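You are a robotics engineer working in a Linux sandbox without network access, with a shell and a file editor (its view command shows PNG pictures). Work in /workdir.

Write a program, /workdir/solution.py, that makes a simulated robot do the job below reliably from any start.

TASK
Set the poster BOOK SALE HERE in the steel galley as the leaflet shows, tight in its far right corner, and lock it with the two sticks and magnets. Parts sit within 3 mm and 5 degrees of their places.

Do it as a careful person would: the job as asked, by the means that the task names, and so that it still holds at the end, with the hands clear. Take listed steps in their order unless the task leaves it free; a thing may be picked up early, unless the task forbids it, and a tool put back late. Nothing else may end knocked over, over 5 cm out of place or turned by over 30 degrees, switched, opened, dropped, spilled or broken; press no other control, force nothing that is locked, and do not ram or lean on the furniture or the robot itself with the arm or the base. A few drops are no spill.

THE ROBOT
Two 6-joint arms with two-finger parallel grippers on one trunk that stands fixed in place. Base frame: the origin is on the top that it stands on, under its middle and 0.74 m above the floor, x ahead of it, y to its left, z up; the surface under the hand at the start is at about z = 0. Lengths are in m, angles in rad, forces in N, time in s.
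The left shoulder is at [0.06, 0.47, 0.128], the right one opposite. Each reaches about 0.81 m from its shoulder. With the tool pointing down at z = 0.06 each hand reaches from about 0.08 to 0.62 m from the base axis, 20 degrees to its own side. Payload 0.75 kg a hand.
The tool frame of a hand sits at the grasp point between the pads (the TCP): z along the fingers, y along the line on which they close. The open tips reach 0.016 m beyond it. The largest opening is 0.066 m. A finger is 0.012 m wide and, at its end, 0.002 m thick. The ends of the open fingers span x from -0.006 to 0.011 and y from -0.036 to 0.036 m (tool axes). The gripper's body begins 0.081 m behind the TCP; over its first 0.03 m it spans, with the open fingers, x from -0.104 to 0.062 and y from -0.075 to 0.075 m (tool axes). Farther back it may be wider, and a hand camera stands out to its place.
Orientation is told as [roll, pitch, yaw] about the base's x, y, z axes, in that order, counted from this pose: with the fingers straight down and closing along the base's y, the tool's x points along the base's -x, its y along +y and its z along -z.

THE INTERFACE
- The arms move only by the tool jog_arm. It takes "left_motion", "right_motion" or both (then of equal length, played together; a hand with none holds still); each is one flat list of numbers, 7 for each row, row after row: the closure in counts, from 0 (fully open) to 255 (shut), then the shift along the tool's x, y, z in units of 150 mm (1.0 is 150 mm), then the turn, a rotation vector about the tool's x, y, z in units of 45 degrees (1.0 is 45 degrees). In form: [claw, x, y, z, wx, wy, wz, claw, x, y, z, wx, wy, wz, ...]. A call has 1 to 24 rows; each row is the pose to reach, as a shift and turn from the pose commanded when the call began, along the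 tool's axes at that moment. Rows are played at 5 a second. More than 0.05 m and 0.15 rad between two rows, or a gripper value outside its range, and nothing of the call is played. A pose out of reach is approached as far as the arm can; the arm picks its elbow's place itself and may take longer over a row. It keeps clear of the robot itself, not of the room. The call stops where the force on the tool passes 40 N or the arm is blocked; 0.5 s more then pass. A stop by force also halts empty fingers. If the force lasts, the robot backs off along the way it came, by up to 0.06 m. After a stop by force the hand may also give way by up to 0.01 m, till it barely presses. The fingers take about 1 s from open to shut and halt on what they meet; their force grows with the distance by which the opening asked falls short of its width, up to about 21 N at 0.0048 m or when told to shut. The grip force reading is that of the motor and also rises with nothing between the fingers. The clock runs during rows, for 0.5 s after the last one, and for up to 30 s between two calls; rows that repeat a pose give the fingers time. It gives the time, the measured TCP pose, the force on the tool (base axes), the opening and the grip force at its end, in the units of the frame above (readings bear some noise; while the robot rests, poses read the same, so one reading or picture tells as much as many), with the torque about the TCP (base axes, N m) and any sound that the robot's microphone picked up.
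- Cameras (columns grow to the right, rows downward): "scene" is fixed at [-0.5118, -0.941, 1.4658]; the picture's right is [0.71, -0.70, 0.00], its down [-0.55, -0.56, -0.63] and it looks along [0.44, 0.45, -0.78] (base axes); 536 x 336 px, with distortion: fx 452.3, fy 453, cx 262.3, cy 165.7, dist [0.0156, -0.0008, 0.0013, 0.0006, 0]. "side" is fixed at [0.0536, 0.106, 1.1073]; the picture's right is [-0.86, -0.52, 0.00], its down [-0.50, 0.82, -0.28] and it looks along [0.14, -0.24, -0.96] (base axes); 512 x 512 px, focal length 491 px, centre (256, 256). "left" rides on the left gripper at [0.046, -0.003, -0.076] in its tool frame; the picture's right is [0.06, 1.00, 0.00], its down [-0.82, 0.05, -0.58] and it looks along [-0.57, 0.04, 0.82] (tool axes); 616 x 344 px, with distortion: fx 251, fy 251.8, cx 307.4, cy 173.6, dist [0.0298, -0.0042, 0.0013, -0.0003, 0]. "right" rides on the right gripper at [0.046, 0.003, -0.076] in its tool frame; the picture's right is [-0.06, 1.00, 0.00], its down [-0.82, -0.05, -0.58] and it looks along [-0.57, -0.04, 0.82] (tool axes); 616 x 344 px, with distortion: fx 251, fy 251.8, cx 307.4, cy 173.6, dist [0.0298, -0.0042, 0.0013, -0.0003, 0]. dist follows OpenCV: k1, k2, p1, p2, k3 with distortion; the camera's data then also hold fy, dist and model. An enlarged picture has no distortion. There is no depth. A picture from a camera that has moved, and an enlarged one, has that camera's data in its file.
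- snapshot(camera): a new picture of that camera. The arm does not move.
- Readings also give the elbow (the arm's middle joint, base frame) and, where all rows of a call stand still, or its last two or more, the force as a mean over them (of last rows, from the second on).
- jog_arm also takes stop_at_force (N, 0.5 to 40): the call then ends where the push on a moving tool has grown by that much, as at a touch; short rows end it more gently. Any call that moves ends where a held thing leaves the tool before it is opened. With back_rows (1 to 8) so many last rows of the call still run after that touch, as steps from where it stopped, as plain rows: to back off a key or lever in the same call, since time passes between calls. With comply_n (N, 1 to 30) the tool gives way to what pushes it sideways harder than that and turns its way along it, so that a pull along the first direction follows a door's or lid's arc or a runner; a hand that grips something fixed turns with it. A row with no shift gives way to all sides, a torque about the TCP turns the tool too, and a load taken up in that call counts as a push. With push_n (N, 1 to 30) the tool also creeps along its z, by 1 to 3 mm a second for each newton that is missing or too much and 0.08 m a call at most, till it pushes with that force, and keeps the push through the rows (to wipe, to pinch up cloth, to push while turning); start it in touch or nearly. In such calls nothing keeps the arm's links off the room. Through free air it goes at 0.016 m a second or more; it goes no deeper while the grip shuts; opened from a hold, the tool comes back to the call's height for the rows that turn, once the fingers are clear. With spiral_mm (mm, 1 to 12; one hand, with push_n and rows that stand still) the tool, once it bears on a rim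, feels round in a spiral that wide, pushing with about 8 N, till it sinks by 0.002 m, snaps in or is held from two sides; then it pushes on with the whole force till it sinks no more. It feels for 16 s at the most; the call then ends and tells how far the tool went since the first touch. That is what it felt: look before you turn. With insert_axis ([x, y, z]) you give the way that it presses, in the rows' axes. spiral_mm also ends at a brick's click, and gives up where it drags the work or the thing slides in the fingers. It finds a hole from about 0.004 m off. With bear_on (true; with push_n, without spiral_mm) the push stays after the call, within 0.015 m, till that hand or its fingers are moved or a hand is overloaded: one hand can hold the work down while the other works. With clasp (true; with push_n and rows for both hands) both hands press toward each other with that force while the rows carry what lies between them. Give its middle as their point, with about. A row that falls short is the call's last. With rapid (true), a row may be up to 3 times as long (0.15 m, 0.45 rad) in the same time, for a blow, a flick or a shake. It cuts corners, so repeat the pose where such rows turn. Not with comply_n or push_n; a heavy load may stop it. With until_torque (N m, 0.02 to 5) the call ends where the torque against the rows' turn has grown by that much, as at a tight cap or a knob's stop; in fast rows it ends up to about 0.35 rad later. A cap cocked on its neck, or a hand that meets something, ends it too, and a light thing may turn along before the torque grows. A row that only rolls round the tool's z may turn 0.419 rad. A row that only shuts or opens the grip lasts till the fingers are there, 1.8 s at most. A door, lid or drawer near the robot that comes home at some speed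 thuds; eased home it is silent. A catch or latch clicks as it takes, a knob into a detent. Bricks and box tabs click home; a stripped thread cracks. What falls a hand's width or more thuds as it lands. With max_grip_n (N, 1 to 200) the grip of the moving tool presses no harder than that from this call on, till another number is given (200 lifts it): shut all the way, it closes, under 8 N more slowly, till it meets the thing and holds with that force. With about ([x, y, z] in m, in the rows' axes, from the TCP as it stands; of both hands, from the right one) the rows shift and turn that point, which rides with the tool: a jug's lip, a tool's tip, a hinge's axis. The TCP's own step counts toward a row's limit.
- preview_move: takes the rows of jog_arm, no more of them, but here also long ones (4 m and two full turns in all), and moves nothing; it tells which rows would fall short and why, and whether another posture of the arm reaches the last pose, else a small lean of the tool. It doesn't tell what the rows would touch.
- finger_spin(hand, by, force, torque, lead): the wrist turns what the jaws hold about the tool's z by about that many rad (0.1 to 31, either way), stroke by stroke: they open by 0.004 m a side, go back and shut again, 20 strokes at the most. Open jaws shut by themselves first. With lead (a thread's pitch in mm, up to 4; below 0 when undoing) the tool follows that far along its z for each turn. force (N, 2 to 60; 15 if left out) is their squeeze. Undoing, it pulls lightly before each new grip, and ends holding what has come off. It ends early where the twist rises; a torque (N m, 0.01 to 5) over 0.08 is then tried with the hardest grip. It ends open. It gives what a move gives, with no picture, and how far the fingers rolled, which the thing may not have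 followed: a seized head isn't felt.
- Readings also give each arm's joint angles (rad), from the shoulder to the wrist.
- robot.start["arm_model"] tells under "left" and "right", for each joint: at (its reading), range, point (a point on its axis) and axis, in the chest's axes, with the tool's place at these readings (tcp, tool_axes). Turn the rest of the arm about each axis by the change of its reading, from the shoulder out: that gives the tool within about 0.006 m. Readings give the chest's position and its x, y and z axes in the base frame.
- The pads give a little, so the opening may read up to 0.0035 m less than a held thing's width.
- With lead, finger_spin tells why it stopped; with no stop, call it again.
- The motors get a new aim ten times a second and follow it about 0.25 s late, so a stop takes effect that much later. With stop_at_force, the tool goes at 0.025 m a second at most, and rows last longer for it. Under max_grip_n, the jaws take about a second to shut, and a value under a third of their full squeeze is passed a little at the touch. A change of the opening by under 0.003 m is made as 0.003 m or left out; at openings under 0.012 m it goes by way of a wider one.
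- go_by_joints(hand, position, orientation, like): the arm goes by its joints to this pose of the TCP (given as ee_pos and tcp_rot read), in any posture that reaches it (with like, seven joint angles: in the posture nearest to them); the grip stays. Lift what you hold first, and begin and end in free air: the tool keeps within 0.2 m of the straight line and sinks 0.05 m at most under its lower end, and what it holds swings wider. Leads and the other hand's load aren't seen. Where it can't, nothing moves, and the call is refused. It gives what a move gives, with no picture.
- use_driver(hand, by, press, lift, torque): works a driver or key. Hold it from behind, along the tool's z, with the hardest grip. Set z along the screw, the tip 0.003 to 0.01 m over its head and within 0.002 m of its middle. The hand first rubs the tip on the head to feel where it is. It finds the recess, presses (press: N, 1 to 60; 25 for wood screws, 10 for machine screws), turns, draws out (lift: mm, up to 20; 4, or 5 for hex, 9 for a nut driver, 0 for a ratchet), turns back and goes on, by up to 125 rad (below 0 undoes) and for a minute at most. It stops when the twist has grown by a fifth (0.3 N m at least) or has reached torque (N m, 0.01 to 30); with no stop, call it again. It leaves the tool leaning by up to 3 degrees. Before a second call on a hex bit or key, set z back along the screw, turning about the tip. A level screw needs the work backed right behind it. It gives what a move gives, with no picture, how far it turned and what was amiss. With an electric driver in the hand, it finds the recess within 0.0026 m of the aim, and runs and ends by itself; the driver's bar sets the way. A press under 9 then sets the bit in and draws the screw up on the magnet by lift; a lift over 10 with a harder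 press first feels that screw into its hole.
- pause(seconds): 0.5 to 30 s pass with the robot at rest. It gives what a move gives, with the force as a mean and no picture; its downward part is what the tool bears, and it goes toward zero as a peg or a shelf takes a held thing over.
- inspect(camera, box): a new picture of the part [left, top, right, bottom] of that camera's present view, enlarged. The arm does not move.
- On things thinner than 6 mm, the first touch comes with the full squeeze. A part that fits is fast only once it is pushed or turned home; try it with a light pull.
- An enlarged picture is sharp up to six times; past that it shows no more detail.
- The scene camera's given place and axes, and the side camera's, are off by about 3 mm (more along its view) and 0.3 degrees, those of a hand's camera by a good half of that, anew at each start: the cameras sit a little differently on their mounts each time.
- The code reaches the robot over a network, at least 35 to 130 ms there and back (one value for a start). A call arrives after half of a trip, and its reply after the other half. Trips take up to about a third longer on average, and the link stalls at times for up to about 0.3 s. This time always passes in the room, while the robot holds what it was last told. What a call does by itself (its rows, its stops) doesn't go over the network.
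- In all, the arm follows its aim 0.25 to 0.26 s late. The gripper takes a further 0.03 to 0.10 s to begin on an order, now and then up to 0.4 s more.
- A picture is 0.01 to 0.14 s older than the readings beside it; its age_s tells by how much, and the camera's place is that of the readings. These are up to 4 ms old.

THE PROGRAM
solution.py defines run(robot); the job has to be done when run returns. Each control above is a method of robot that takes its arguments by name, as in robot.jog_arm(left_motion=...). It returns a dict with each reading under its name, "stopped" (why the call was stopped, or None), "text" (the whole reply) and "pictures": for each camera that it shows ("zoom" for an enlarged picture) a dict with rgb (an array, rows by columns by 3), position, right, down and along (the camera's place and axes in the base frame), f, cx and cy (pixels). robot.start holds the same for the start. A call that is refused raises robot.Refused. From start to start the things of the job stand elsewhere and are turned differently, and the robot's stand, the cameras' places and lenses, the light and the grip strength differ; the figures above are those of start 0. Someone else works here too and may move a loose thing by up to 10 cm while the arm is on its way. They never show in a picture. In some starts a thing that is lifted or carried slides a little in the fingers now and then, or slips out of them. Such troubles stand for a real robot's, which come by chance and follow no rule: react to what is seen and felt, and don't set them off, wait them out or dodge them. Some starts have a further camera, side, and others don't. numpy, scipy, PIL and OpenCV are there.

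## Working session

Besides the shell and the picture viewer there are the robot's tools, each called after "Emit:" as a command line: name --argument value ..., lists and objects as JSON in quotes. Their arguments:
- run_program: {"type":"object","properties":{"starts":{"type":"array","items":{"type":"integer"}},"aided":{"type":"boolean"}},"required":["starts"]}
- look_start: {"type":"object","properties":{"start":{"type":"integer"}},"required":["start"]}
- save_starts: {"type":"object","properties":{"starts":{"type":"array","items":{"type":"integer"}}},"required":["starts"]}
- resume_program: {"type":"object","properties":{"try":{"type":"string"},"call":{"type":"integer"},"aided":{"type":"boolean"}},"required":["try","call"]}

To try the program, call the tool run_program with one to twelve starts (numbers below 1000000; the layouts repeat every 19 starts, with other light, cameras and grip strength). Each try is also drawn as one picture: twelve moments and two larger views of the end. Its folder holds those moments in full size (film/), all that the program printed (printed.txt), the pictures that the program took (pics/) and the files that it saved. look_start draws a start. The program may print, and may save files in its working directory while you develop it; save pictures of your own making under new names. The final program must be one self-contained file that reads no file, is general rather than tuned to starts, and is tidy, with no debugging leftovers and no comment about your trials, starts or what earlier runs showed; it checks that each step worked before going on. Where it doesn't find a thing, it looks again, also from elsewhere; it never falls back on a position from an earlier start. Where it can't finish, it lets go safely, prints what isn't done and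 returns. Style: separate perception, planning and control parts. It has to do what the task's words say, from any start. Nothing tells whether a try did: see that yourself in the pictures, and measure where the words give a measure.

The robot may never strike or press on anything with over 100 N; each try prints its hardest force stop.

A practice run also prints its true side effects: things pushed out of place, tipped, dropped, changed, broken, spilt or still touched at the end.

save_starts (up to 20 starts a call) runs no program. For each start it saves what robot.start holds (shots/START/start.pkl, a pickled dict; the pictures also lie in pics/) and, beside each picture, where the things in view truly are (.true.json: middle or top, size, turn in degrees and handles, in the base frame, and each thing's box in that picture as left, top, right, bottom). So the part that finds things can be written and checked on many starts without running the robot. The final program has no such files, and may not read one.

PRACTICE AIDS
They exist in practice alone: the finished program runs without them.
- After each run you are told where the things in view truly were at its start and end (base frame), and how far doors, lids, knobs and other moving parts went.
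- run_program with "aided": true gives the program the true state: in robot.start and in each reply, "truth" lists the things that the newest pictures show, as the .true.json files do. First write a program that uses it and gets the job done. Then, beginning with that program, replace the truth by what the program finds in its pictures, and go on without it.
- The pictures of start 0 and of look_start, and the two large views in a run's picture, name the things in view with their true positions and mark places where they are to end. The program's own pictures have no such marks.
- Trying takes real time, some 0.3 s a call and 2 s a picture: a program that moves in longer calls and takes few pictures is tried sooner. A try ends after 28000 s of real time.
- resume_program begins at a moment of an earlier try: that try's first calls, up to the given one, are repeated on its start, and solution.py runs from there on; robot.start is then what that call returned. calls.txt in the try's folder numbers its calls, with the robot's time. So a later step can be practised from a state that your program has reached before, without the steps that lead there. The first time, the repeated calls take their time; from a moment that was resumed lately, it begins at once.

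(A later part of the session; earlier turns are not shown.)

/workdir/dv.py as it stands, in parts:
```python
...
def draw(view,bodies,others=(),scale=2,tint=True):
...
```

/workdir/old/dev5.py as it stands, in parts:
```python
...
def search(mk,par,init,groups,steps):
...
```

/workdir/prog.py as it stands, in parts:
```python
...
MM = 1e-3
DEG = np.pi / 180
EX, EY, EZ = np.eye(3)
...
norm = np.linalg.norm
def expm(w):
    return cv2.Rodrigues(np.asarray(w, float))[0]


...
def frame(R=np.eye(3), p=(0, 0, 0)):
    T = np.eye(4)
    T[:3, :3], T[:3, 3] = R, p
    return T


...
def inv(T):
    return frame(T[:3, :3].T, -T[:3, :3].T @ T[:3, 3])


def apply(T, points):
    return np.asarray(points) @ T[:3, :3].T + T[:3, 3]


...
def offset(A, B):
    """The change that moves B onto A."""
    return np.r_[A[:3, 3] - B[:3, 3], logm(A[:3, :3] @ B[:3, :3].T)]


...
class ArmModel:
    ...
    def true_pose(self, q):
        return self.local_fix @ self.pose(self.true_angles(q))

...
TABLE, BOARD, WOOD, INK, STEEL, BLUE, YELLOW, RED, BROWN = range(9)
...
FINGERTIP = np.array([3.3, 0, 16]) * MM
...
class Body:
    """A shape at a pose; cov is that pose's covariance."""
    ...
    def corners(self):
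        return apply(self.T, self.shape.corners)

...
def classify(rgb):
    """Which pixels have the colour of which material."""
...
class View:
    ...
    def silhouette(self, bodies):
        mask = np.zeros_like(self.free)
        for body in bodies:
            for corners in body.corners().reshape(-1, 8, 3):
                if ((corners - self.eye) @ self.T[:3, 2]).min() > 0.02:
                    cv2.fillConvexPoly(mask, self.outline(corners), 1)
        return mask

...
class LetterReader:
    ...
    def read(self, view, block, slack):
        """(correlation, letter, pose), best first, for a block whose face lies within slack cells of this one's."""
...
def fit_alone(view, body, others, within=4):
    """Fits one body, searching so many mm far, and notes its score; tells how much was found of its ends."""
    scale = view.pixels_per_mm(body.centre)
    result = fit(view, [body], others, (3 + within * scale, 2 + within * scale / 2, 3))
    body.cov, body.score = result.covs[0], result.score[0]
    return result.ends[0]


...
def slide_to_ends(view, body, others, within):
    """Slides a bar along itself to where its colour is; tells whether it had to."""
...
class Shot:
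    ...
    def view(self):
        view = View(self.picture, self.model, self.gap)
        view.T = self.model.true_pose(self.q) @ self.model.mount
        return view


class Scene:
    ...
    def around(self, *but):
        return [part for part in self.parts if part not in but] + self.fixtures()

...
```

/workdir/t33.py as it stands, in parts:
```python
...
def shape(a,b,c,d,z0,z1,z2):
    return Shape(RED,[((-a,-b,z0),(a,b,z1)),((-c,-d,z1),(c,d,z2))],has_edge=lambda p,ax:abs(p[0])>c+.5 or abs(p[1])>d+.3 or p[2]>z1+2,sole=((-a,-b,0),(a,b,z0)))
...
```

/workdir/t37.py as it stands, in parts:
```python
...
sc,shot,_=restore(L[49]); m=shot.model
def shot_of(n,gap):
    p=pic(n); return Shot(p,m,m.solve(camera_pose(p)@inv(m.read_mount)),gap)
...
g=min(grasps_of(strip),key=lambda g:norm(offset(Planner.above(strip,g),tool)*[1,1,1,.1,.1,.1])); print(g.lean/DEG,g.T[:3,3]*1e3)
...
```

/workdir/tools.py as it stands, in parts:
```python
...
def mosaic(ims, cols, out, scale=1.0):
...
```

View /workdir/tmp/a.png

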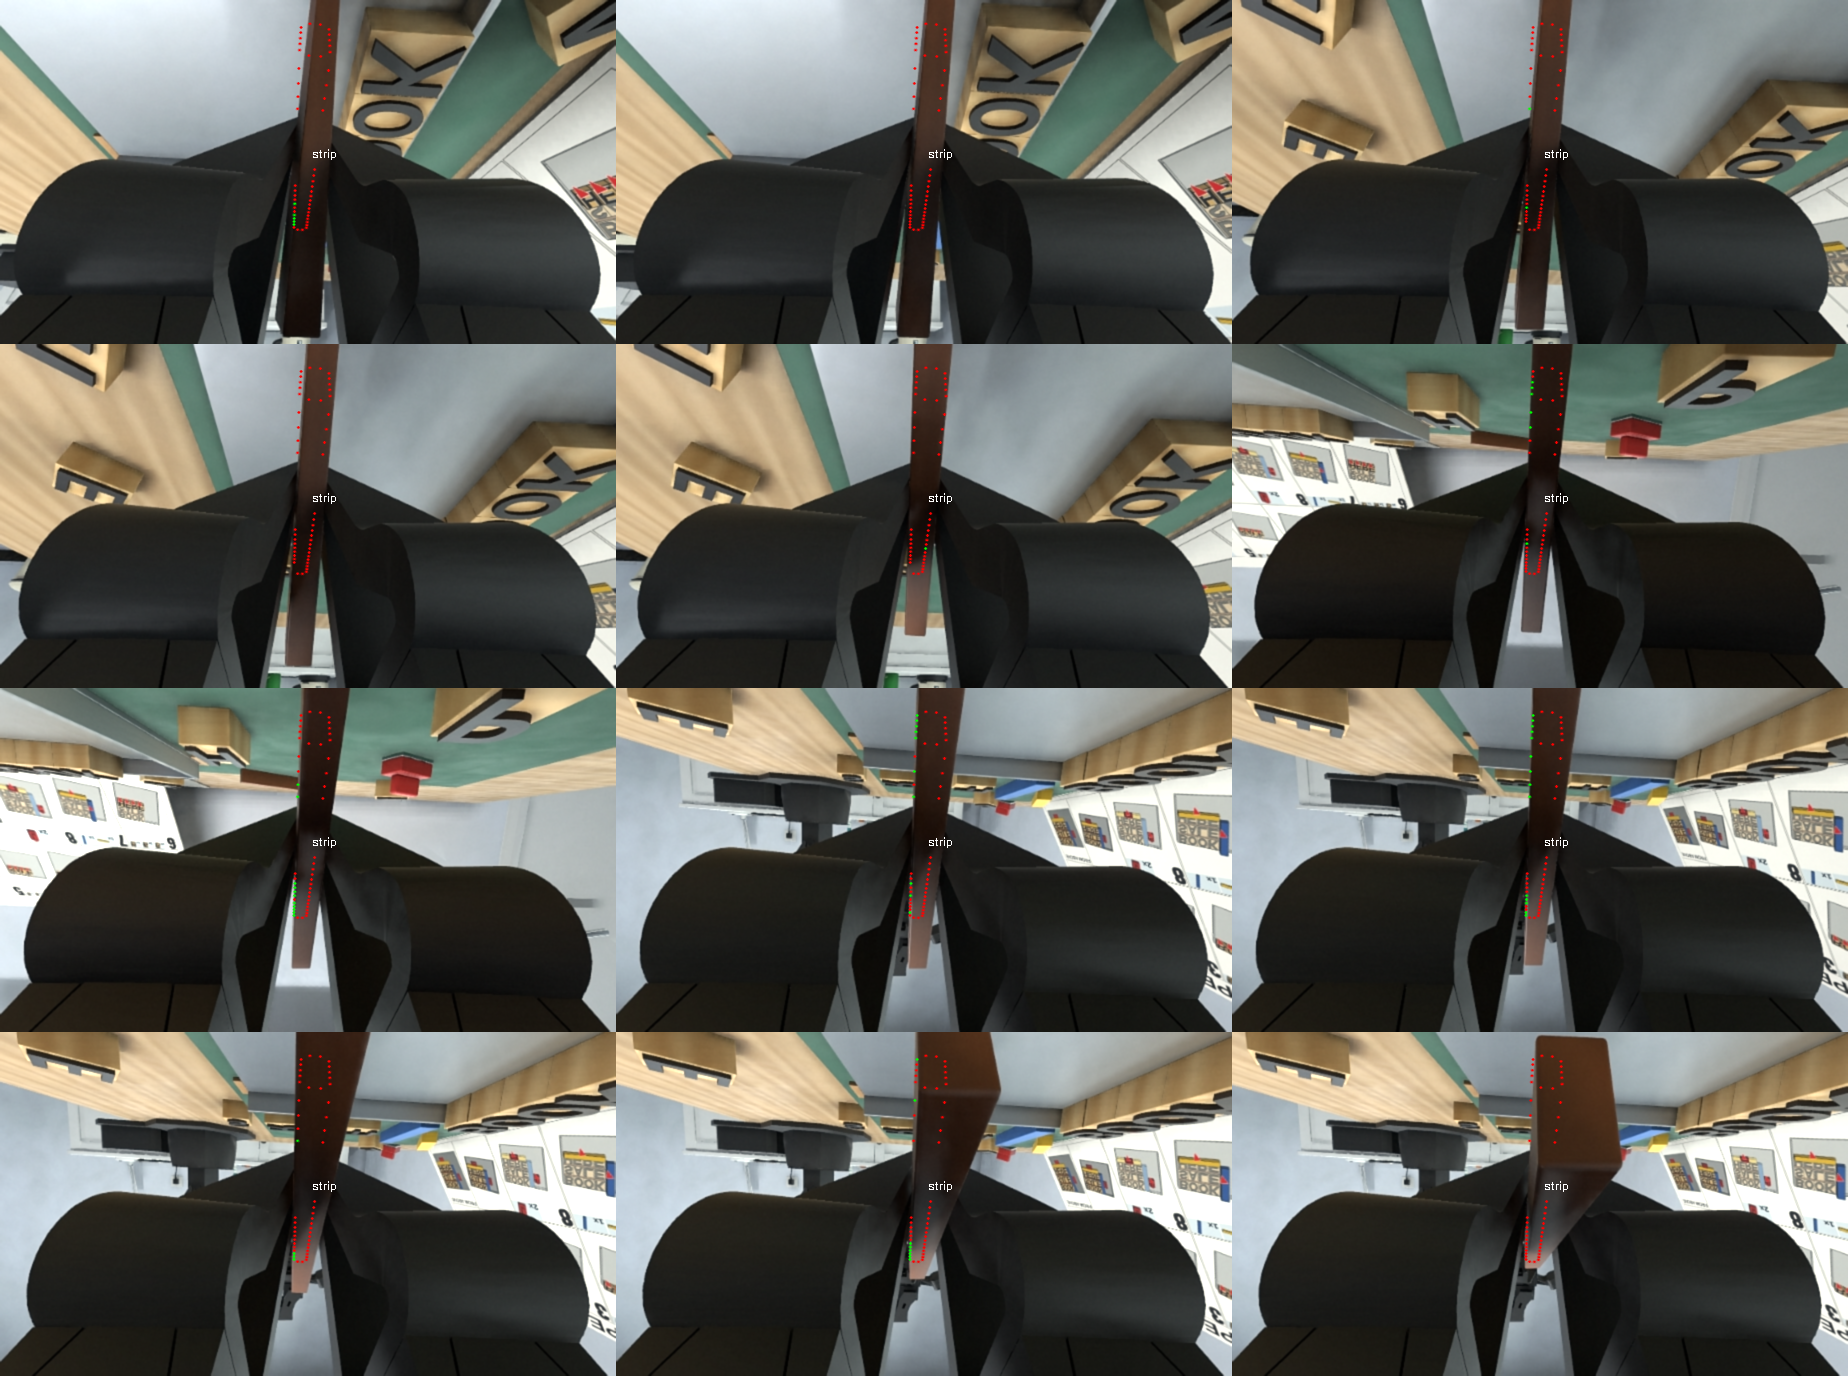

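```bash
cd /workdir && cat > t38.py <<'E'
exec(open('t37.py').read().split("load=Body")[0])
load=Body('strip',inv(g.T)); ims=[]
for n in (203,208,212,217,224,227,233,236,242,251,258,266):
    s=shot_of(n,0.0065); v=s.view(); tool=m.true_pose(s.q); axes=block_diag(tool[:3,:3],tool[:3,:3]); res=[]
    for turn in range(-90,91,10):
      for sh in (-15,0,15):
        slip = frame(expm(turn * DEG * EY), FINGERTIP) @ frame(p=-FINGERTIP)
        doubt = np.r_[np.array([4, 0.7, 3]) * MM, np.array([2, 5, 2]) * DEG]
        b=Body('strip',tool@slip@load.T@frame(p=sh*MM*EX),axes@np.diag(doubt**2)@axes.T)
        slide_to_ends(v,b,[],20*MM); e=fit_alone(v,b,sc.around(),3); res.append((b.score+0.02*e,b.score,e,turn,b))
    res.sort(key=lambda r:-r[0]); b=res[0][-1]
    for r in res[:3]:
        Tl=inv(tool)@r[-1].T
        print(n,'s %.2f ends %.1f'%r[1:3],r[3],'rot',offset(Tl,load.T)[3:]/DEG,'tip in strip',apply(inv(Tl),FINGERTIP)*1e3,'low z %.0f'%(r[-1].corners()[:,2].min()*1e3))
    ims.append(draw(v,[b],sc.around(),1,tint=False))
mosaic(ims,3,'tmp/a.png')
E
python t38.py
```

```text
strip(406 168 17 y90 t0 s0.97 b2.3) tip [405.75 194.06  64.7 ] lean 20.748751599215975
21.0 [27.65 -0.   16.62]
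203 s 0.41 ends 9.6 0 rot [-1.78  8.25  1.24] tip in strip [23.37  1.22 -5.6 ] low z 54
203 s 0.40 ends 9.5 0 rot [-1.93  5.81  1.36] tip in strip [22.48  1.25 -3.93] low z 56
203 s 0.50 ends 4.2 40 rot [ 0.21 37.19  0.44] tip in strip [18.38  0.18 -0.41] low z 15
208 s 0.38 ends 9.9 30 rot [-1.13 30.83  0.88] tip in strip [25.68  0.7  -1.52] low z 18
208 s 0.36 ends 9.5 20 rot [-1.27 16.73  1.82] tip in strip [23.66  0.41 -0.1 ] low z 36
208 s 0.43 ends 5.2 90 rot [-0.79 84.99 -0.47] tip in strip [6.41 0.38 1.43] low z 1
212 s 0.56 ends 8.7 90 rot [-0.25 89.13 -1.81] tip in strip [8.96 0.33 0.4 ] low z -4
212 s 0.52 ends 6.8 80 rot [-0.1  79.42 -1.42] tip in strip [12.45  0.16 -0.74] low z -8
212 s 0.65 ends 0.0 -90 rot [ -0.86 -61.73   2.44] tip in strip [ 33.03   0.94 -25.54] low z 49
217 s 0.73 ends 2.0 -50 rot [  0.16 -48.05   1.23] tip in strip [ -1.04   0.52 -20.89] low z 30
217 s 0.76 ends 0.0 -80 rot [  0.02 -52.18   1.5 ] tip in strip [ 19.13   0.54 -22.02] low z 44
217 s 0.56 ends 9.0 80 rot [-0.08 83.41 -0.73] tip in strip [13.47  0.06 -3.78] low z -6
224 s 0.72 ends 1.9 -50 rot [ -0.67 -29.33  -0.02] tip in strip [ -2.86  -0.05 -19.23] low z 46
224 s 0.70 ends 2.0 -40 rot [ -0.62 -28.3   -0.08] tip in strip [ -2.16  -0.07 -19.34] low z 48
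224 s 0.69 ends 1.9 -40 rot [ -0.62 -27.14  -0.08] tip in strip [ -1.1   -0.06 -19.35] low z 50
227 s 0.77 ends 2.0 -20 rot [ -0.32 -23.42   0.18] tip in strip [ -1.47   0.19 -20.64] low z 16
227 s 0.57 ends 7.9 -10 rot [  1.17 -14.65   0.08] tip in strip [ 20.4   -0.63 -16.98] low z 39
227 s 0.67 ends 2.0 -10 rot [ -0.31 -21.28   0.1 ] tip in strip [ -0.39   0.24 -21.42] low z 19
233 s 0.61 ends 4.9 40 rot [-0.81 37.92  1.17] tip in strip [14.87  0.13  0.39] low z 60
233 s 0.60 ends 5.1 40 rot [-0.34 40.68  1.08] tip in strip [19.03  0.24  2.09] low z 61
233 s 0.56 ends 6.1 30 rot [-0.01 37.79  0.81] tip in strip [16.94  0.17  4.52] low z 56
236 s 0.47 ends 7.9 90 rot [ 0.81 96.65 -0.12] tip in strip [17.38 -0.17 -3.37] low z 9
236 s 0.58 ends 2.0 -20 rot [  0.6  -29.44  -1.15] tip in strip [10.4   0.38 -2.32] low z 25
236 s 0.54 ends 4.3 40 rot [-0.8  38.95  1.09] tip in strip [16.31  0.12 -0.66] low z 64
242 s 0.48 ends 6.7 90 rot [ 0.76 98.47  1.21] tip in strip [16.25 -0.34 -1.99] low z 9
242 s 0.55 ends 2.0 -10 rot [  0.49 -25.11  -1.32] tip in strip [13.31  0.24 -3.02] low z 30
242 s 0.44 ends 6.7 20 rot [ 1.34 22.64  0.15] tip in strip [ 8.66 -0.44 -1.82] low z 52
251 s 0.50 ends 7.9 90 rot [ 2.32 92.81  0.55] tip in strip [24.89 -1.26 -1.2 ] low z 6
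251 s 0.48 ends 7.0 90 rot [ 2.45 96.18  0.03] tip in strip [13.2  -1.3  -2.76] low z 13
251 s 0.41 ends 6.8 0 rot [  1.17 -15.    -0.81] tip in strip [22.03 -1.28 -0.11] low z 39
258 s 0.53 ends 4.7 40 rot [ 0.54 39.29  0.64] tip in strip [10.35  0.25  0.82] low z 62
258 s 0.37 ends 7.2 -10 rot [ 1.56 -7.11  0.05] tip in strip [28.19  0.27  0.53] low z 43
258 s 0.44 ends 1.4 70 rot [ 0.18 64.64  0.42] tip in strip [59.04  0.54  2.27] low z 17
266 s 0.56 ends 5.0 20 rot [ 0.63 17.68  1.92] tip in strip [37.46 -0.55 10.74] low z 47
266 s 0.52 ends 4.9 90 rot [ 3.21 89.74  0.26] tip in strip [58.96  3.11  0.54] low z -21
266 s 0.53 ends 4.0 10 rot [ 1.28 10.13  2.62] tip in strip [15.07 -1.45  8.15] low z 36
```

View /workdir/tmp/a.png

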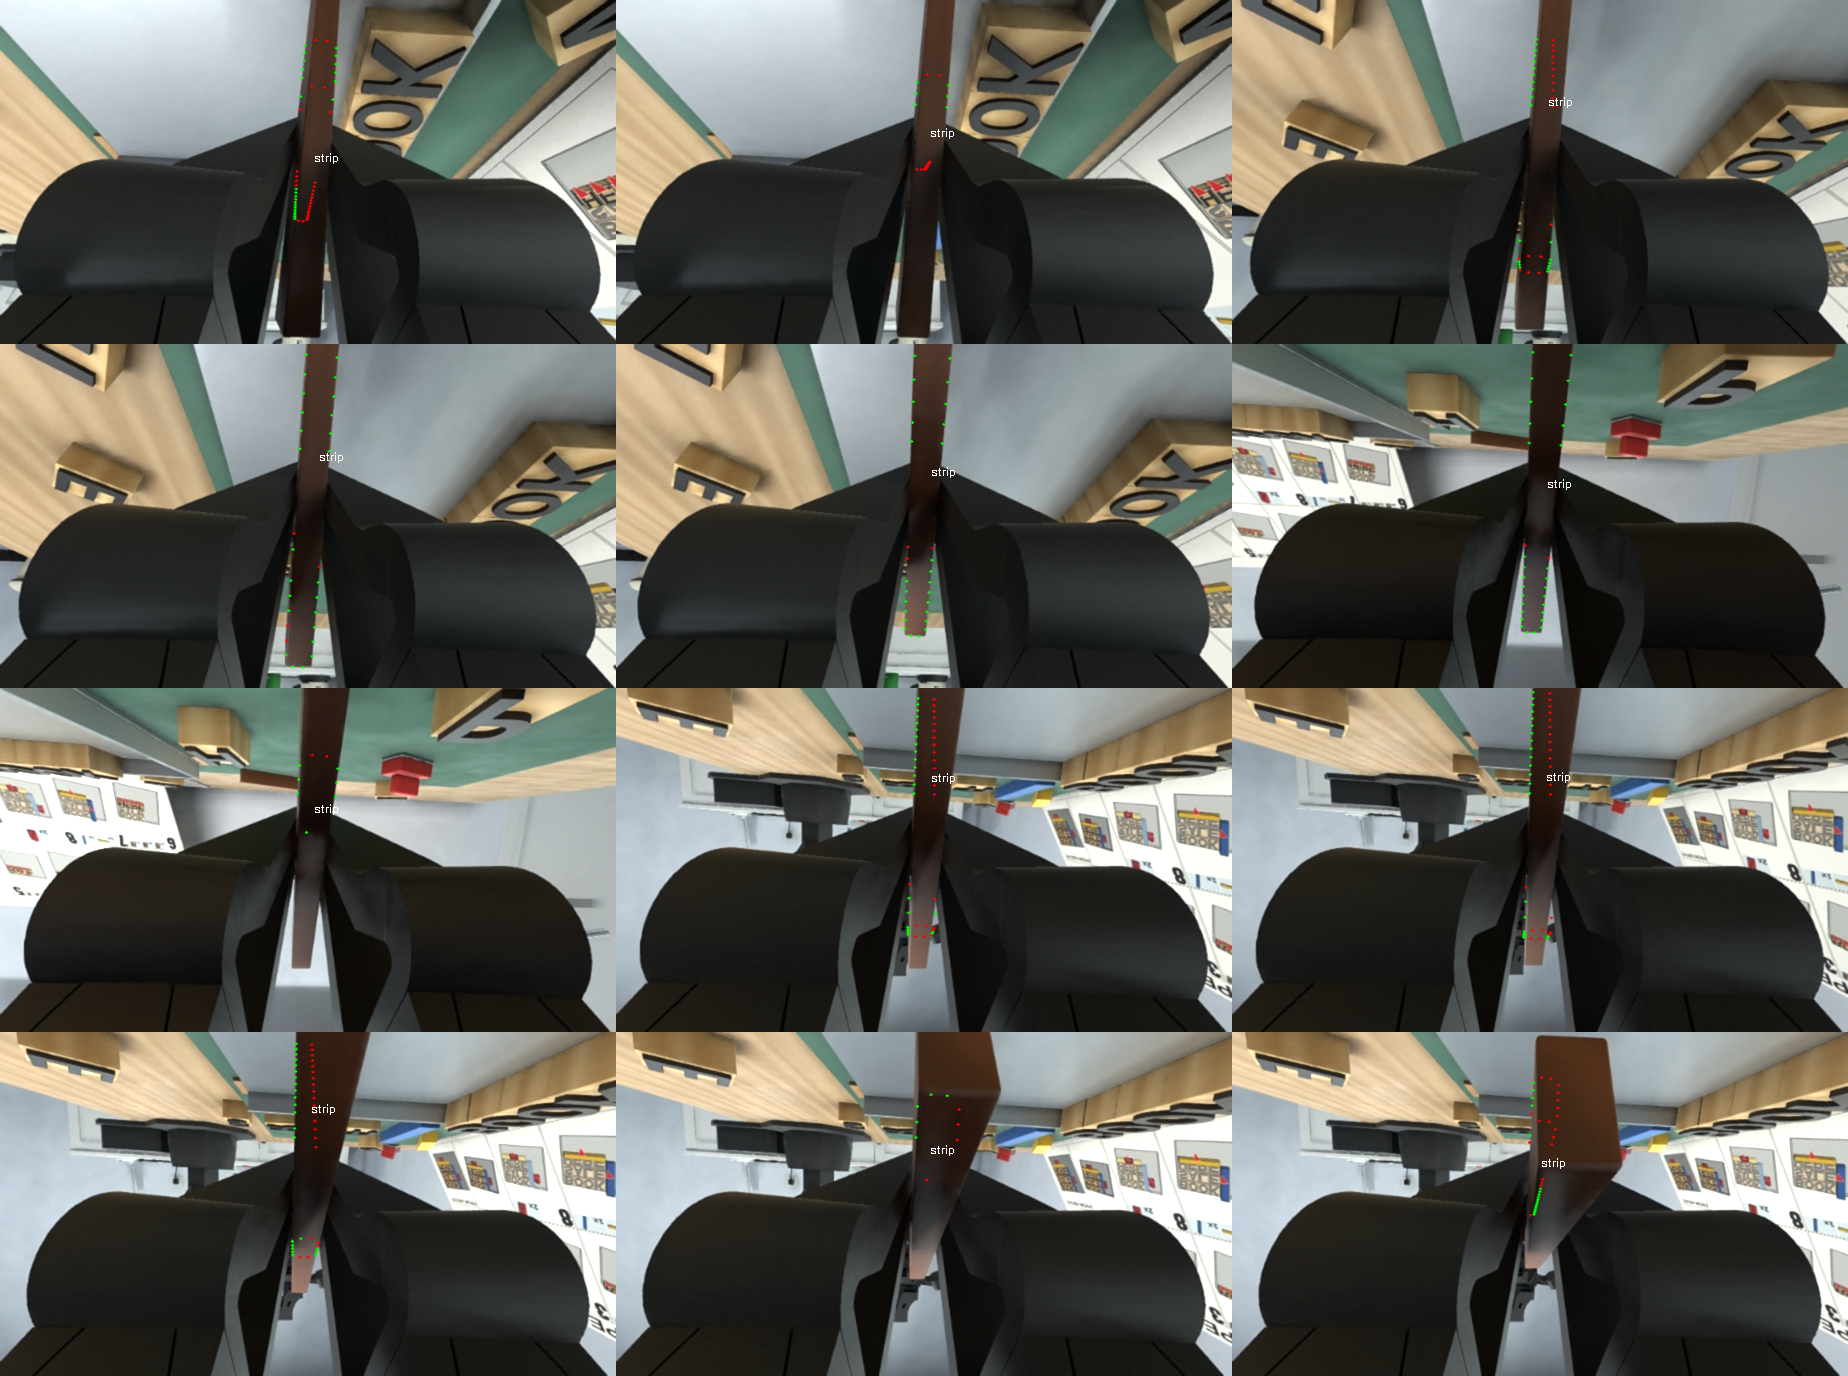

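```bash
cd /workdir && python - <<'E'
import glob,re,numpy as np
rows=[]
for f in sorted(glob.glob('runs/02[0-9]_*/log.txt'))+sorted(glob.glob('runs/016_*/log.txt')):
    kind=None
    for l in open(f):
        m=re.search(r'plan .*(FETCH|RELAY) \w+ cost \S+ ([\w ]+)\(',l)
        if m: kind=m[2]
        m=re.search(r'p(\d+) .*load \[(.*?)\] \[(.*?)\] s([\d.]+)',l)
        if m:
            d=np.array(m[2].split(),float); r=np.array(m[3].split(),float); s=float(m[4])
            rows.append((f.split('/')[1],int(m[1]),kind,d,r,s))
print(len(rows),len({r[0] for r in rows}))
for r in rows:
    if r[5]<0.6 or abs(r[4][1])>7 or np.linalg.norm(r[3])>7: print(*r)
for k in ('strip','foot stick','side stick','magnet'):
    print(k,np.percentile([r[5] for r in rows if r[2]==k],[1,5,25,50,75]))
E
```

```text
1743 94
020_start89 141 magnet [ 0.1  0.2 -5. ] [  0.1 -26.3   0.2] 0.79
020_start92 30 B [-3.1 -0.3 -0.2] [  0.9 -14.   -1.5] 0.81
020_start93 130 magnet [ 2.3 -0.6 -1. ] [ 0.3 16.2 -0.6] 0.81
020_start94 71 L [-2.3  0.   7.4] [ 0.3 -1.7 -0.1] 0.91
020_start97 109 E [-3.6 -0.   5.6] [-0.8  8.2 -0.2] 0.86
024_start104 130 magnet [-2.4 -0.1 -1.3] [ 0.   0.2 -0.3] 0.59
024_start105 121 side stick [9.3 0.  0.1] [-0.   2.5 -0.1] 0.76
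024_start99 50 strip [0. 0. 0.] [0. 0. 0.] 0.53
025_start117 42 O [0. 0. 0.] [0. 0. 0.] 0.49
025_start117 89 strip [-2.4 -0.2 -7.9] [ 0.4 -2.   0.8] 0.75
026_start113 50 strip [ 9.8  0.  -1.6] [ 0.  1. -0.] 0.7
026_start113 68 L [-2.1 -0.   7.6] [-0.1 -3.1 -0.4] 0.9
026_start129 126 magnet [ 2.  -0.3 -3.9] [  0.1 -18.5   0.2] 0.77
026_start129 136 magnet [ 1.9  0.3 -5.5] [-0.6 -7.8  0.1] 0.85
027_start132 121 magnet [-2.9 -0.3 -0.3] [-0.5  9.5  0.2] 0.77
029_start155 86 strip [ -1.1   0.  -10.1] [ 0.  -1.8  0.1] 0.67
029_start163 80 strip [-9.3  0.2  2.2] [-0.1  4.2 -0. ] 0.73
strip [0.67 0.82 0.88 0.9  0.92]
foot stick [0.8866 0.91   0.93   0.93   0.94  ]
side stick [0.7614 0.88   0.93   0.95   0.96  ]
magnet [0.6163 0.63   0.69   0.73   0.79  ]
```

```bash
cd /workdir && sed -n 1,181p src/3_shapes.py | sed -n 60,181p; sed -n 60,100p src/1_geometry.py
```

```text
    def _box_edges(box):
        for a in range(3):
            b, c = (a + 1) % 3, (a + 2) % 3
            count = max(2, int((box[1, a] - box[0, a]) / (3 * MM)))
            count = min(count, 12 + count // 3)
            for i, j, share in itertools.product((0, 1), (0, 1), (np.arange(count) + 0.8) / (count + 0.6)):
                point = box[0] + share * (box[1] - box[0])
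                point[b], point[c] = box[i, b], box[j, c]
                yield point, np.eye(3)[a], (2 * i - 1) * np.eye(3)[b], (2 * j - 1) * np.eye(3)[c]

    @staticmethod
    def _relief_edges(ring, foot, top):
        ring = np.vstack([ring, ring[:1]])
        run = np.r_[0, np.cumsum(norm(np.diff(ring, axis=0), axis=1))]

        def at(s):
            return np.array([np.interp(s % run[-1], run, ring[:, 0]), np.interp(s % run[-1], run, ring[:, 1]), 0])

        for s in np.arange(MM, run[-1], 2 * MM):
            along = at(s + MM) - at(s - MM)
            if norm(along) > 1.93 * MM:
                outward = np.cross(unit(along), EZ)
                yield at(s) + foot * EZ, unit(along), -EZ, outward
                yield at(s) + top * EZ, unit(along), EZ, outward


def bar(material, length, width, height):
    half = np.array([length, width, height]) / 2
    return Shape(material, [(-half, half)])


# Parts have their origin in their middle and z up; a letter's top is toward y, and the fingers close along y.
SHAPES = {letter: Shape(WOOD, [((-15, -21, -11.5), (15, 21, 8.5))], letter) for letter in GLYPHS}
SHAPES["strip"] = bar(BROWN, 120, 8, 16)
SHAPES["side stick"] = bar(BLUE, 140, 20, 16)
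SHAPES["foot stick"] = bar(YELLOW, 118, 20, 16)
SHAPES["magnet"] = Shape(RED, [((-20, -11, -11.2), (20, 11, 0)), ((-14.6, -3.6, 0), (14.6, 3.6, 15))],
                         has_edge=lambda point, axis: abs(point[0]) > 15 or abs(point[1]) > 4 or point[2] > 2,
                         sole=((-20, -11, -15), (20, 11, -11.2)))
SHAPES["magnet"].ups = unit(np.array([EZ, EY, -EY, EX, -EX, (0, 15, -7), (0, -15, -7)]))

# The galley has its origin on its floor in the far right corner, the board in the middle of its top.
WIDTH, DEPTH, WALL, WALL_HEIGHT = 192, 212, 4, 16
BOARD_Z, FLOOR_Z = 9 * MM, 13 * MM


def galley_has_edge(point, axis):
    if point[2] > 0.1:
        return True
    return point[2] > -0.1 and axis[2] == 0 and point[0] < 0.1 and -0.1 < point[1] < WIDTH + 0.1


GALLEY = Shape(STEEL, [((0, -WALL, 0), (WALL, WIDTH + WALL, WALL_HEIGHT)), ((-DEPTH, -WALL, 0), (0, 0, WALL_HEIGHT)),
                       ((-DEPTH, WIDTH, 0), (0, WIDTH + WALL, WALL_HEIGHT)),
                       ((-DEPTH, -WALL, -4), (WALL, WIDTH + WALL, 0))], has_edge=galley_has_edge)
CHOCKS = Shape(WOOD, [((x, y, -4), (x + dx, y + dy, 2)) for x, y, dx, dy in (
    (WALL, -WALL - 8, 8, 34), (WALL, WIDTH + WALL - 26, 8, 34), (WALL - 26, -WALL - 8, 26, 8),
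    (WALL - 26, WIDTH + WALL, 26, 8), (-DEPTH - 8, -WALL - 8, 8, 34), (-DEPTH - 8, WIDTH + WALL - 26, 8, 34),
    (-DEPTH, -WALL - 8, 26, 8), (-DEPTH, WIDTH + WALL, 26, 8))])
BOARD_SHAPE = Shape(BOARD, [((-150, -421, -1), (150, 421, 0))], has_edge=lambda point, axis: point[2] > -0.1)
BOARD_FROM_GALLEY = frame(p=np.array([-79, WIDTH / 2, -4]) * MM)
LEAFLET_GAP, LEAFLET_LEAN = 20 * MM, 30 * DEG  # how far behind the board a leaflet stands, and how it leans back

# The hand, in the tool frame. A finger is three convex pieces, with y counted outward from its pad.
FULL_GAP = 66 * MM
FINGERTIP = np.array([3.3, 0, 16]) * MM
FINGER_SECTIONS = [((-1.7, 8.4), (0, 1.6), 16), ((-18.6, 21), (4.3, 23.5), -33), ((-23, 22.5), (5, 24.5), -39),
                   ((-27, 30), (5.5, 25.5), -47), ((-27, 30), (6, 26), -55), ((-20, 22), (6, 26), -62),
                   ((-20, 22), (6, 26), -73)]
FINGER_RINGS = np.array([[(x, y, z) for x in xs for y in ys] for xs, ys, z in FINGER_SECTIONS]) * MM
HAND_BOXES = np.array([((-25, -75, -111), (31, 75, -73)), ((-110, -28, -160), (0, 28, -81)),
                       ((30, -14, -100), (62, 14, -66)), ((-45, -45, -220), (45, 45, -111))]) * MM

# The robot's own fixed parts, as upright cylinders: x, y, radius, height.
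COLUMNS = np.array([(0, 0, 47, 90), (0, 0, 28, 1200), (60, 470, 110, 30), (60, -470, 110, 30),
                    (60, 470, 92, 260), (60, -470, 92, 260)]) * MM


def on_both_fingers(points, gap):
    return [(points + gap / 2 * EY) * [1, side, 1] for side in (1, -1)]


class Body:
    """A shape at a pose; cov is that pose's covariance."""

    def __init__(self, kind, T, cov=None, shape=None):
        self.kind, self.T, self.cov = kind, T, cov
        self.shape = shape or SHAPES[kind]
        self.score = 0.0  # the share of its edges that the latest picture showed where expected
        self.belief = 0.0  # the evidence for this pose against one that looks much the same
        self.sharpest = 0.0  # the sharpness of the best picture that has shown it

    @property
    def centre(self):
        return self.T[:3, 3]

    def corners(self):
        return apply(self.T, self.shape.corners)

    def distance(self, points):
        """The least distance from the points to the body, the galley's floor aside; below zero inside it."""
        local, least = apply(inv(self.T), points), np.inf
        for box in self.shape.solids[self.shape.solids[:, 1, 2] > 0 if self.kind == "galley" else ...]:
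            beyond = np.maximum(box[0] - local, local - box[1])
            least = (norm(np.maximum(beyond, 0), axis=1) + np.minimum(beyond.max(1), 0)).min(initial=least)
        return least

    @property
    def up(self):
        """Of the shape's directions that can point up, the one that most nearly does."""
        return self.shape.ups[(self.shape.ups @ self.T[2, :3]).argmax()]

    @property
    def is_tumbled(self):
        return self.up[2] < 0.9

    def squared(self):
        """The pose turned the least so that the body rests on one of its faces."""
        return frame(turn_toward(self.T[:3, :3] @ self.up, EZ) @ self.T[:3, :3], self.centre)

    def adopt(self, other):
        self.T, self.cov, self.score = other.T, other.cov, other.score

def inv(T):
    return frame(T[:3, :3].T, -T[:3, :3].T @ T[:3, 3])


def apply(T, points):
    return np.asarray(points) @ T[:3, :3].T + T[:3, 3]


def shifted(T, shift):
    return frame(T[:3, :3], T[:3, 3] + shift)


def moved(T, change):
    """T shifted by change[:3] and turned about its own origin by change[3:]."""
    return frame(expm(change[3:]) @ T[:3, :3], T[:3, 3] + change[:3])


def offset(A, B):
    """The change that moves B onto A."""
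    return np.r_[A[:3, 3] - B[:3, 3], logm(A[:3, :3] @ B[:3, :3].T)]


def turn_about(axis, a, b):
    """The angle about the axis that turns a toward b."""
    return np.arctan2(np.linalg.det([axis, a, b]), a @ b - (a @ axis) * (b @ axis))


def turn_toward(a, b, angle=np.pi):
    """The least rotation that turns direction a onto b, or by that angle toward it."""
    axis = np.cross(a, b)
    return expm(min(np.arctan2(norm(axis), a @ b), angle) * (unit(axis) if norm(axis) > 1e-9 else EX))


def spread(xy, z, tilt, yaw):
    """Covariance of a pose, from standard deviations in mm and degrees."""
    return np.diag(np.array([xy * MM, xy * MM, z * MM, tilt * DEG, tilt * DEG, yaw * DEG]) ** 2)


def box_corners(box):
    return np.array(list(itertools.product(*np.transpose(box))))
```

```bash
cd /workdir && cat > t39.py <<'E'
exec(open('t37.py').read().split("load=Body")[0])
ims=[]
for n in (203,208,212,217,224,227,233,236,242,251,258,266):
    s=shot_of(n,0.0065); v=s.view()
    im=np.clip(v.rgb[:,:,::-1]*1.5,0,255).astype(np.uint8); c=classify(v.rgb)[BROWN]
    im[c&(v.free>0),1]=200; im[v.free==0,0]=120
    ims.append(im[:,210:410])
mosaic(ims,6,'tmp/a.png')
E
python t39.py
```

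```text
strip(406 168 17 y90 t0 s0.97 b2.3) tip [405.75 194.06  64.7 ] lean 20.748751599215975
21.0 [27.65 -0.   16.62]
```

View /workdir/tmp/a.png

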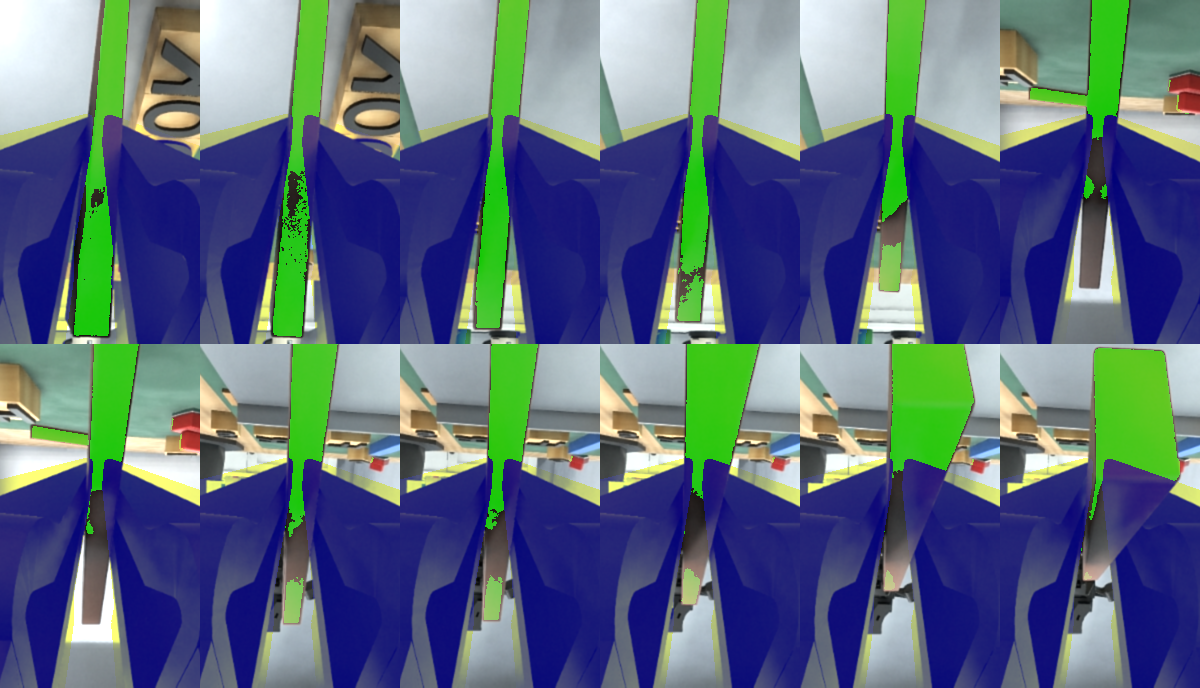

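```bash
cd /workdir && cat > t40.py <<'E'
exec(open('t37.py').read().split("load=Body")[0])
def covered(view, body, others):
    drawn = cv2.dilate(view.silhouette([body]), np.ones((5, 5), np.uint8))
    alike = [o for o in others if o.shape.material == body.shape.material]
    mask = classify(view.rgb)[body.shape.material] & view.free & (drawn | 1 - view.silhouette(alike))
    labels = cv2.connectedComponents(mask)[1]
    patch = np.isin(labels, labels[drawn * mask > 0])
    return drawn[patch].sum() / max(patch.sum(), 1)
if __name__=='__main__':
  load=Body('strip',inv(g.T)); ims=[]
  for n in (203,208,212,217,224,227,233,236,242,251,258,266):
    s=shot_of(n,0.0065); v=s.view(); tool=m.true_pose(s.q); axes=block_diag(tool[:3,:3],tool[:3,:3]); res=[]
    for sh,turn in [(0, 0), (0, 12), (0, -12), (8, 0), (-8, 0), (0, 25), (0, -25), (0, 40), (0, -40)]+[(0,t) for t in range(55,310,15)]:
        slip = frame(expm(turn * DEG * EY), FINGERTIP+sh*MM*EX) @ frame(p=-FINGERTIP)
        doubt = np.r_[np.array([4, 0.7, 2]) * MM, np.array([1, 5, 1]) * DEG]
        b=Body('strip',tool@slip@load.T,axes@np.diag(doubt**2)@axes.T)
        slide_to_ends(v,b,[],20*MM); e=fit_alone(v,b,sc.around(),3); c=covered(v,b,sc.parts); res.append((b.score*min(c/0.9,1),b.score,c,turn,b))
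    res.sort(key=lambda r:-r[0]); b=res[0][-1]
    for r in res[:3]:
        Tl=inv(tool)@r[-1].T
        print(n,'m %.2f s %.2f cover %.2f'%r[0:3],r[3],'rot',offset(Tl,inv(g.T))[3:]/DEG,'tip in strip',apply(inv(Tl),FINGERTIP)*1e3,'low z %.0f'%(r[-1].corners()[:,2].min()*1e3))
    if b.score>0.55: load.T=inv(tool)@b.T
    ims.append(draw(v,[b],sc.around(),1,tint=False)[:,210:410])
  mosaic(ims,6,'tmp/a.png')
E
python t40.py
```

```text
strip(406 168 17 y90 t0 s0.97 b2.3) tip [405.75 194.06  64.7 ] lean 20.748751599215975
21.0 [27.65 -0.   16.62]
203 m 0.32 s 0.37 cover 0.79 280 rot [ -0.27 -84.41   0.78] tip in strip [24.77  0.57 -2.67] low z 33
203 m 0.32 s 0.41 cover 0.71 250 rot [  -0.71 -111.29    1.91] tip in strip [25.32  2.38  3.19] low z 34
203 m 0.29 s 0.37 cover 0.72 265 rot [ -0.22 -92.96   0.48] tip in strip [32.46  0.24  1.78] low z 41
208 m 0.33 s 0.40 cover 0.74 280 rot [ -0.49 -82.02   1.08] tip in strip [31.74  0.36 -0.79] low z 39
208 m 0.31 s 0.41 cover 0.69 265 rot [ -0.39 -92.84   0.73] tip in strip [33.89  0.19  1.77] low z 42
208 m 0.27 s 0.48 cover 0.51 145 rot [  0.84 136.36   0.54] tip in strip [49.03  2.03 12.64] low z -4
212 m 0.34 s 0.37 cover 0.82 295 rot [ -0.18 -69.24   0.67] tip in strip [22.94  0.39 -1.04] low z 28
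212 m 0.31 s 0.37 cover 0.76 280 rot [ -0.3  -79.35   0.83] tip in strip [24.98  0.26  0.2 ] low z 29
212 m 0.31 s 0.40 cover 0.70 265 rot [ -0.44 -93.54   0.82] tip in strip [25.44  0.05  2.2 ] low z 30
217 m 0.68 s 0.68 cover 1.00 280 rot [  0.18 -52.87   1.51] tip in strip [ 15.4    0.5  -20.98] low z 40
217 m 0.49 s 0.49 cover 1.00 265 rot [  0.28 -57.94   2.  ] tip in strip [ 16.2    0.54 -20.85] low z 37
217 m 0.43 s 0.48 cover 0.80 -12 rot [ 0.09 -3.92  1.41] tip in strip [20.62  0.11 -2.77] low z 59
224 m 0.92 s 0.92 cover 1.00 25 rot [ -0.06 -28.31  -0.1 ] tip in strip [ -6.09  -0.44 -22.24] low z 49
224 m 0.76 s 0.76 cover 1.00 12 rot [ -0.1  -31.09  -0.02] tip in strip [ -0.37  -0.43 -22.54] low z 49
224 m 0.62 s 0.62 cover 1.00 40 rot [  0.17 -18.53  -1.  ] tip in strip [ 12.69  -0.24 -18.23] low z 62
227 m 0.81 s 0.81 cover 1.00 12 rot [  0.02 -21.77   0.04] tip in strip [ -1.86  -0.04 -22.13] low z 18
227 m 0.75 s 0.75 cover 1.00 0 rot [  0.13 -26.3    0.18] tip in strip [-36.52  -0.12 -23.26] low z -17
227 m 0.71 s 0.71 cover 1.00 25 rot [  0.12 -21.76   0.02] tip in strip [-13.68  -0.15 -23.45] low z 8
233 m 0.78 s 0.78 cover 0.98 25 rot [  0.22 -14.49   0.06] tip in strip [-12.65   0.44 -25.13] low z 20
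233 m 0.72 s 0.72 cover 0.98 -12 rot [  0.24 -16.96   0.18] tip in strip [  7.36   0.45 -25.28] low z 35
233 m 0.67 s 0.67 cover 0.98 0 rot [  0.18 -14.76   0.07] tip in strip [ 14.43   0.51 -24.47] low z 42
236 m 0.85 s 0.85 cover 1.00 12 rot [  0.21 -10.88  -0.77] tip in strip [  8.69   0.72 -22.18] low z 42
236 m 0.66 s 0.66 cover 1.00 25 rot [ 0.27 -1.87  0.28] tip in strip [ -3.42   0.42 -31.57] low z 47
236 m 0.56 s 0.56 cover 0.98 -25 rot [  0.52 -27.06   1.17] tip in strip [-14.24   0.56 -23.99] low z 10
242 m 0.81 s 0.81 cover 1.00 12 rot [ 0.14 -8.84 -0.85] tip in strip [ 11.86   0.72 -21.47] low z 46
242 m 0.74 s 0.74 cover 0.99 0 rot [ 0.49 -8.46 -0.98] tip in strip [ 13.93   0.55 -21.23] low z 48
242 m 0.68 s 0.68 cover 0.96 25 rot [ 0.17  0.06 -0.73] tip in strip [ -4.9    0.88 -25.42] low z 45
251 m 0.65 s 0.69 cover 0.84 12 rot [ 1.2   2.99 -0.43] tip in strip [  7.26  -0.8  -27.02] low z 57
251 m 0.41 s 0.46 cover 0.80 235 rot [   2.09 -133.95   -0.56] tip in strip [ 12.46  -1.72 -20.12] low z 44
251 m 0.37 s 0.49 cover 0.69 265 rot [   1.13 -109.48   -2.17] tip in strip [ -9.34  -1.6  -26.72] low z 12
258 m 0.73 s 0.73 cover 1.00 12 rot [ 1.2  11.19 -0.78] tip in strip [ 36.44  -0.56 -28.77] low z 78
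258 m 0.36 s 0.38 cover 0.86 235 rot [   1.31 -122.88    0.19] tip in strip [  6.38  -0.42 -27.16] low z 25
258 m 0.18 s 0.39 cover 0.42 280 rot [  1.85 -76.68  -0.91] tip in strip [ 26.61  -1.09 -27.28] low z 26
266 m 0.31 s 0.31 cover 1.00 0 rot [ 1.26 13.63 -0.86] tip in strip [ 64.51  -0.85 -36.83] low z 101
266 m 0.19 s 0.51 cover 0.34 175 rot [  -3.68 -176.13    3.59] tip in strip [ 34.92   2.09 -25.5 ] low z -12
266 m 0.09 s 0.38 cover 0.22 115 rot [ -0.39 126.08  -1.82] tip in strip [ 57.72  -0.9  -28.36] low z -42
```

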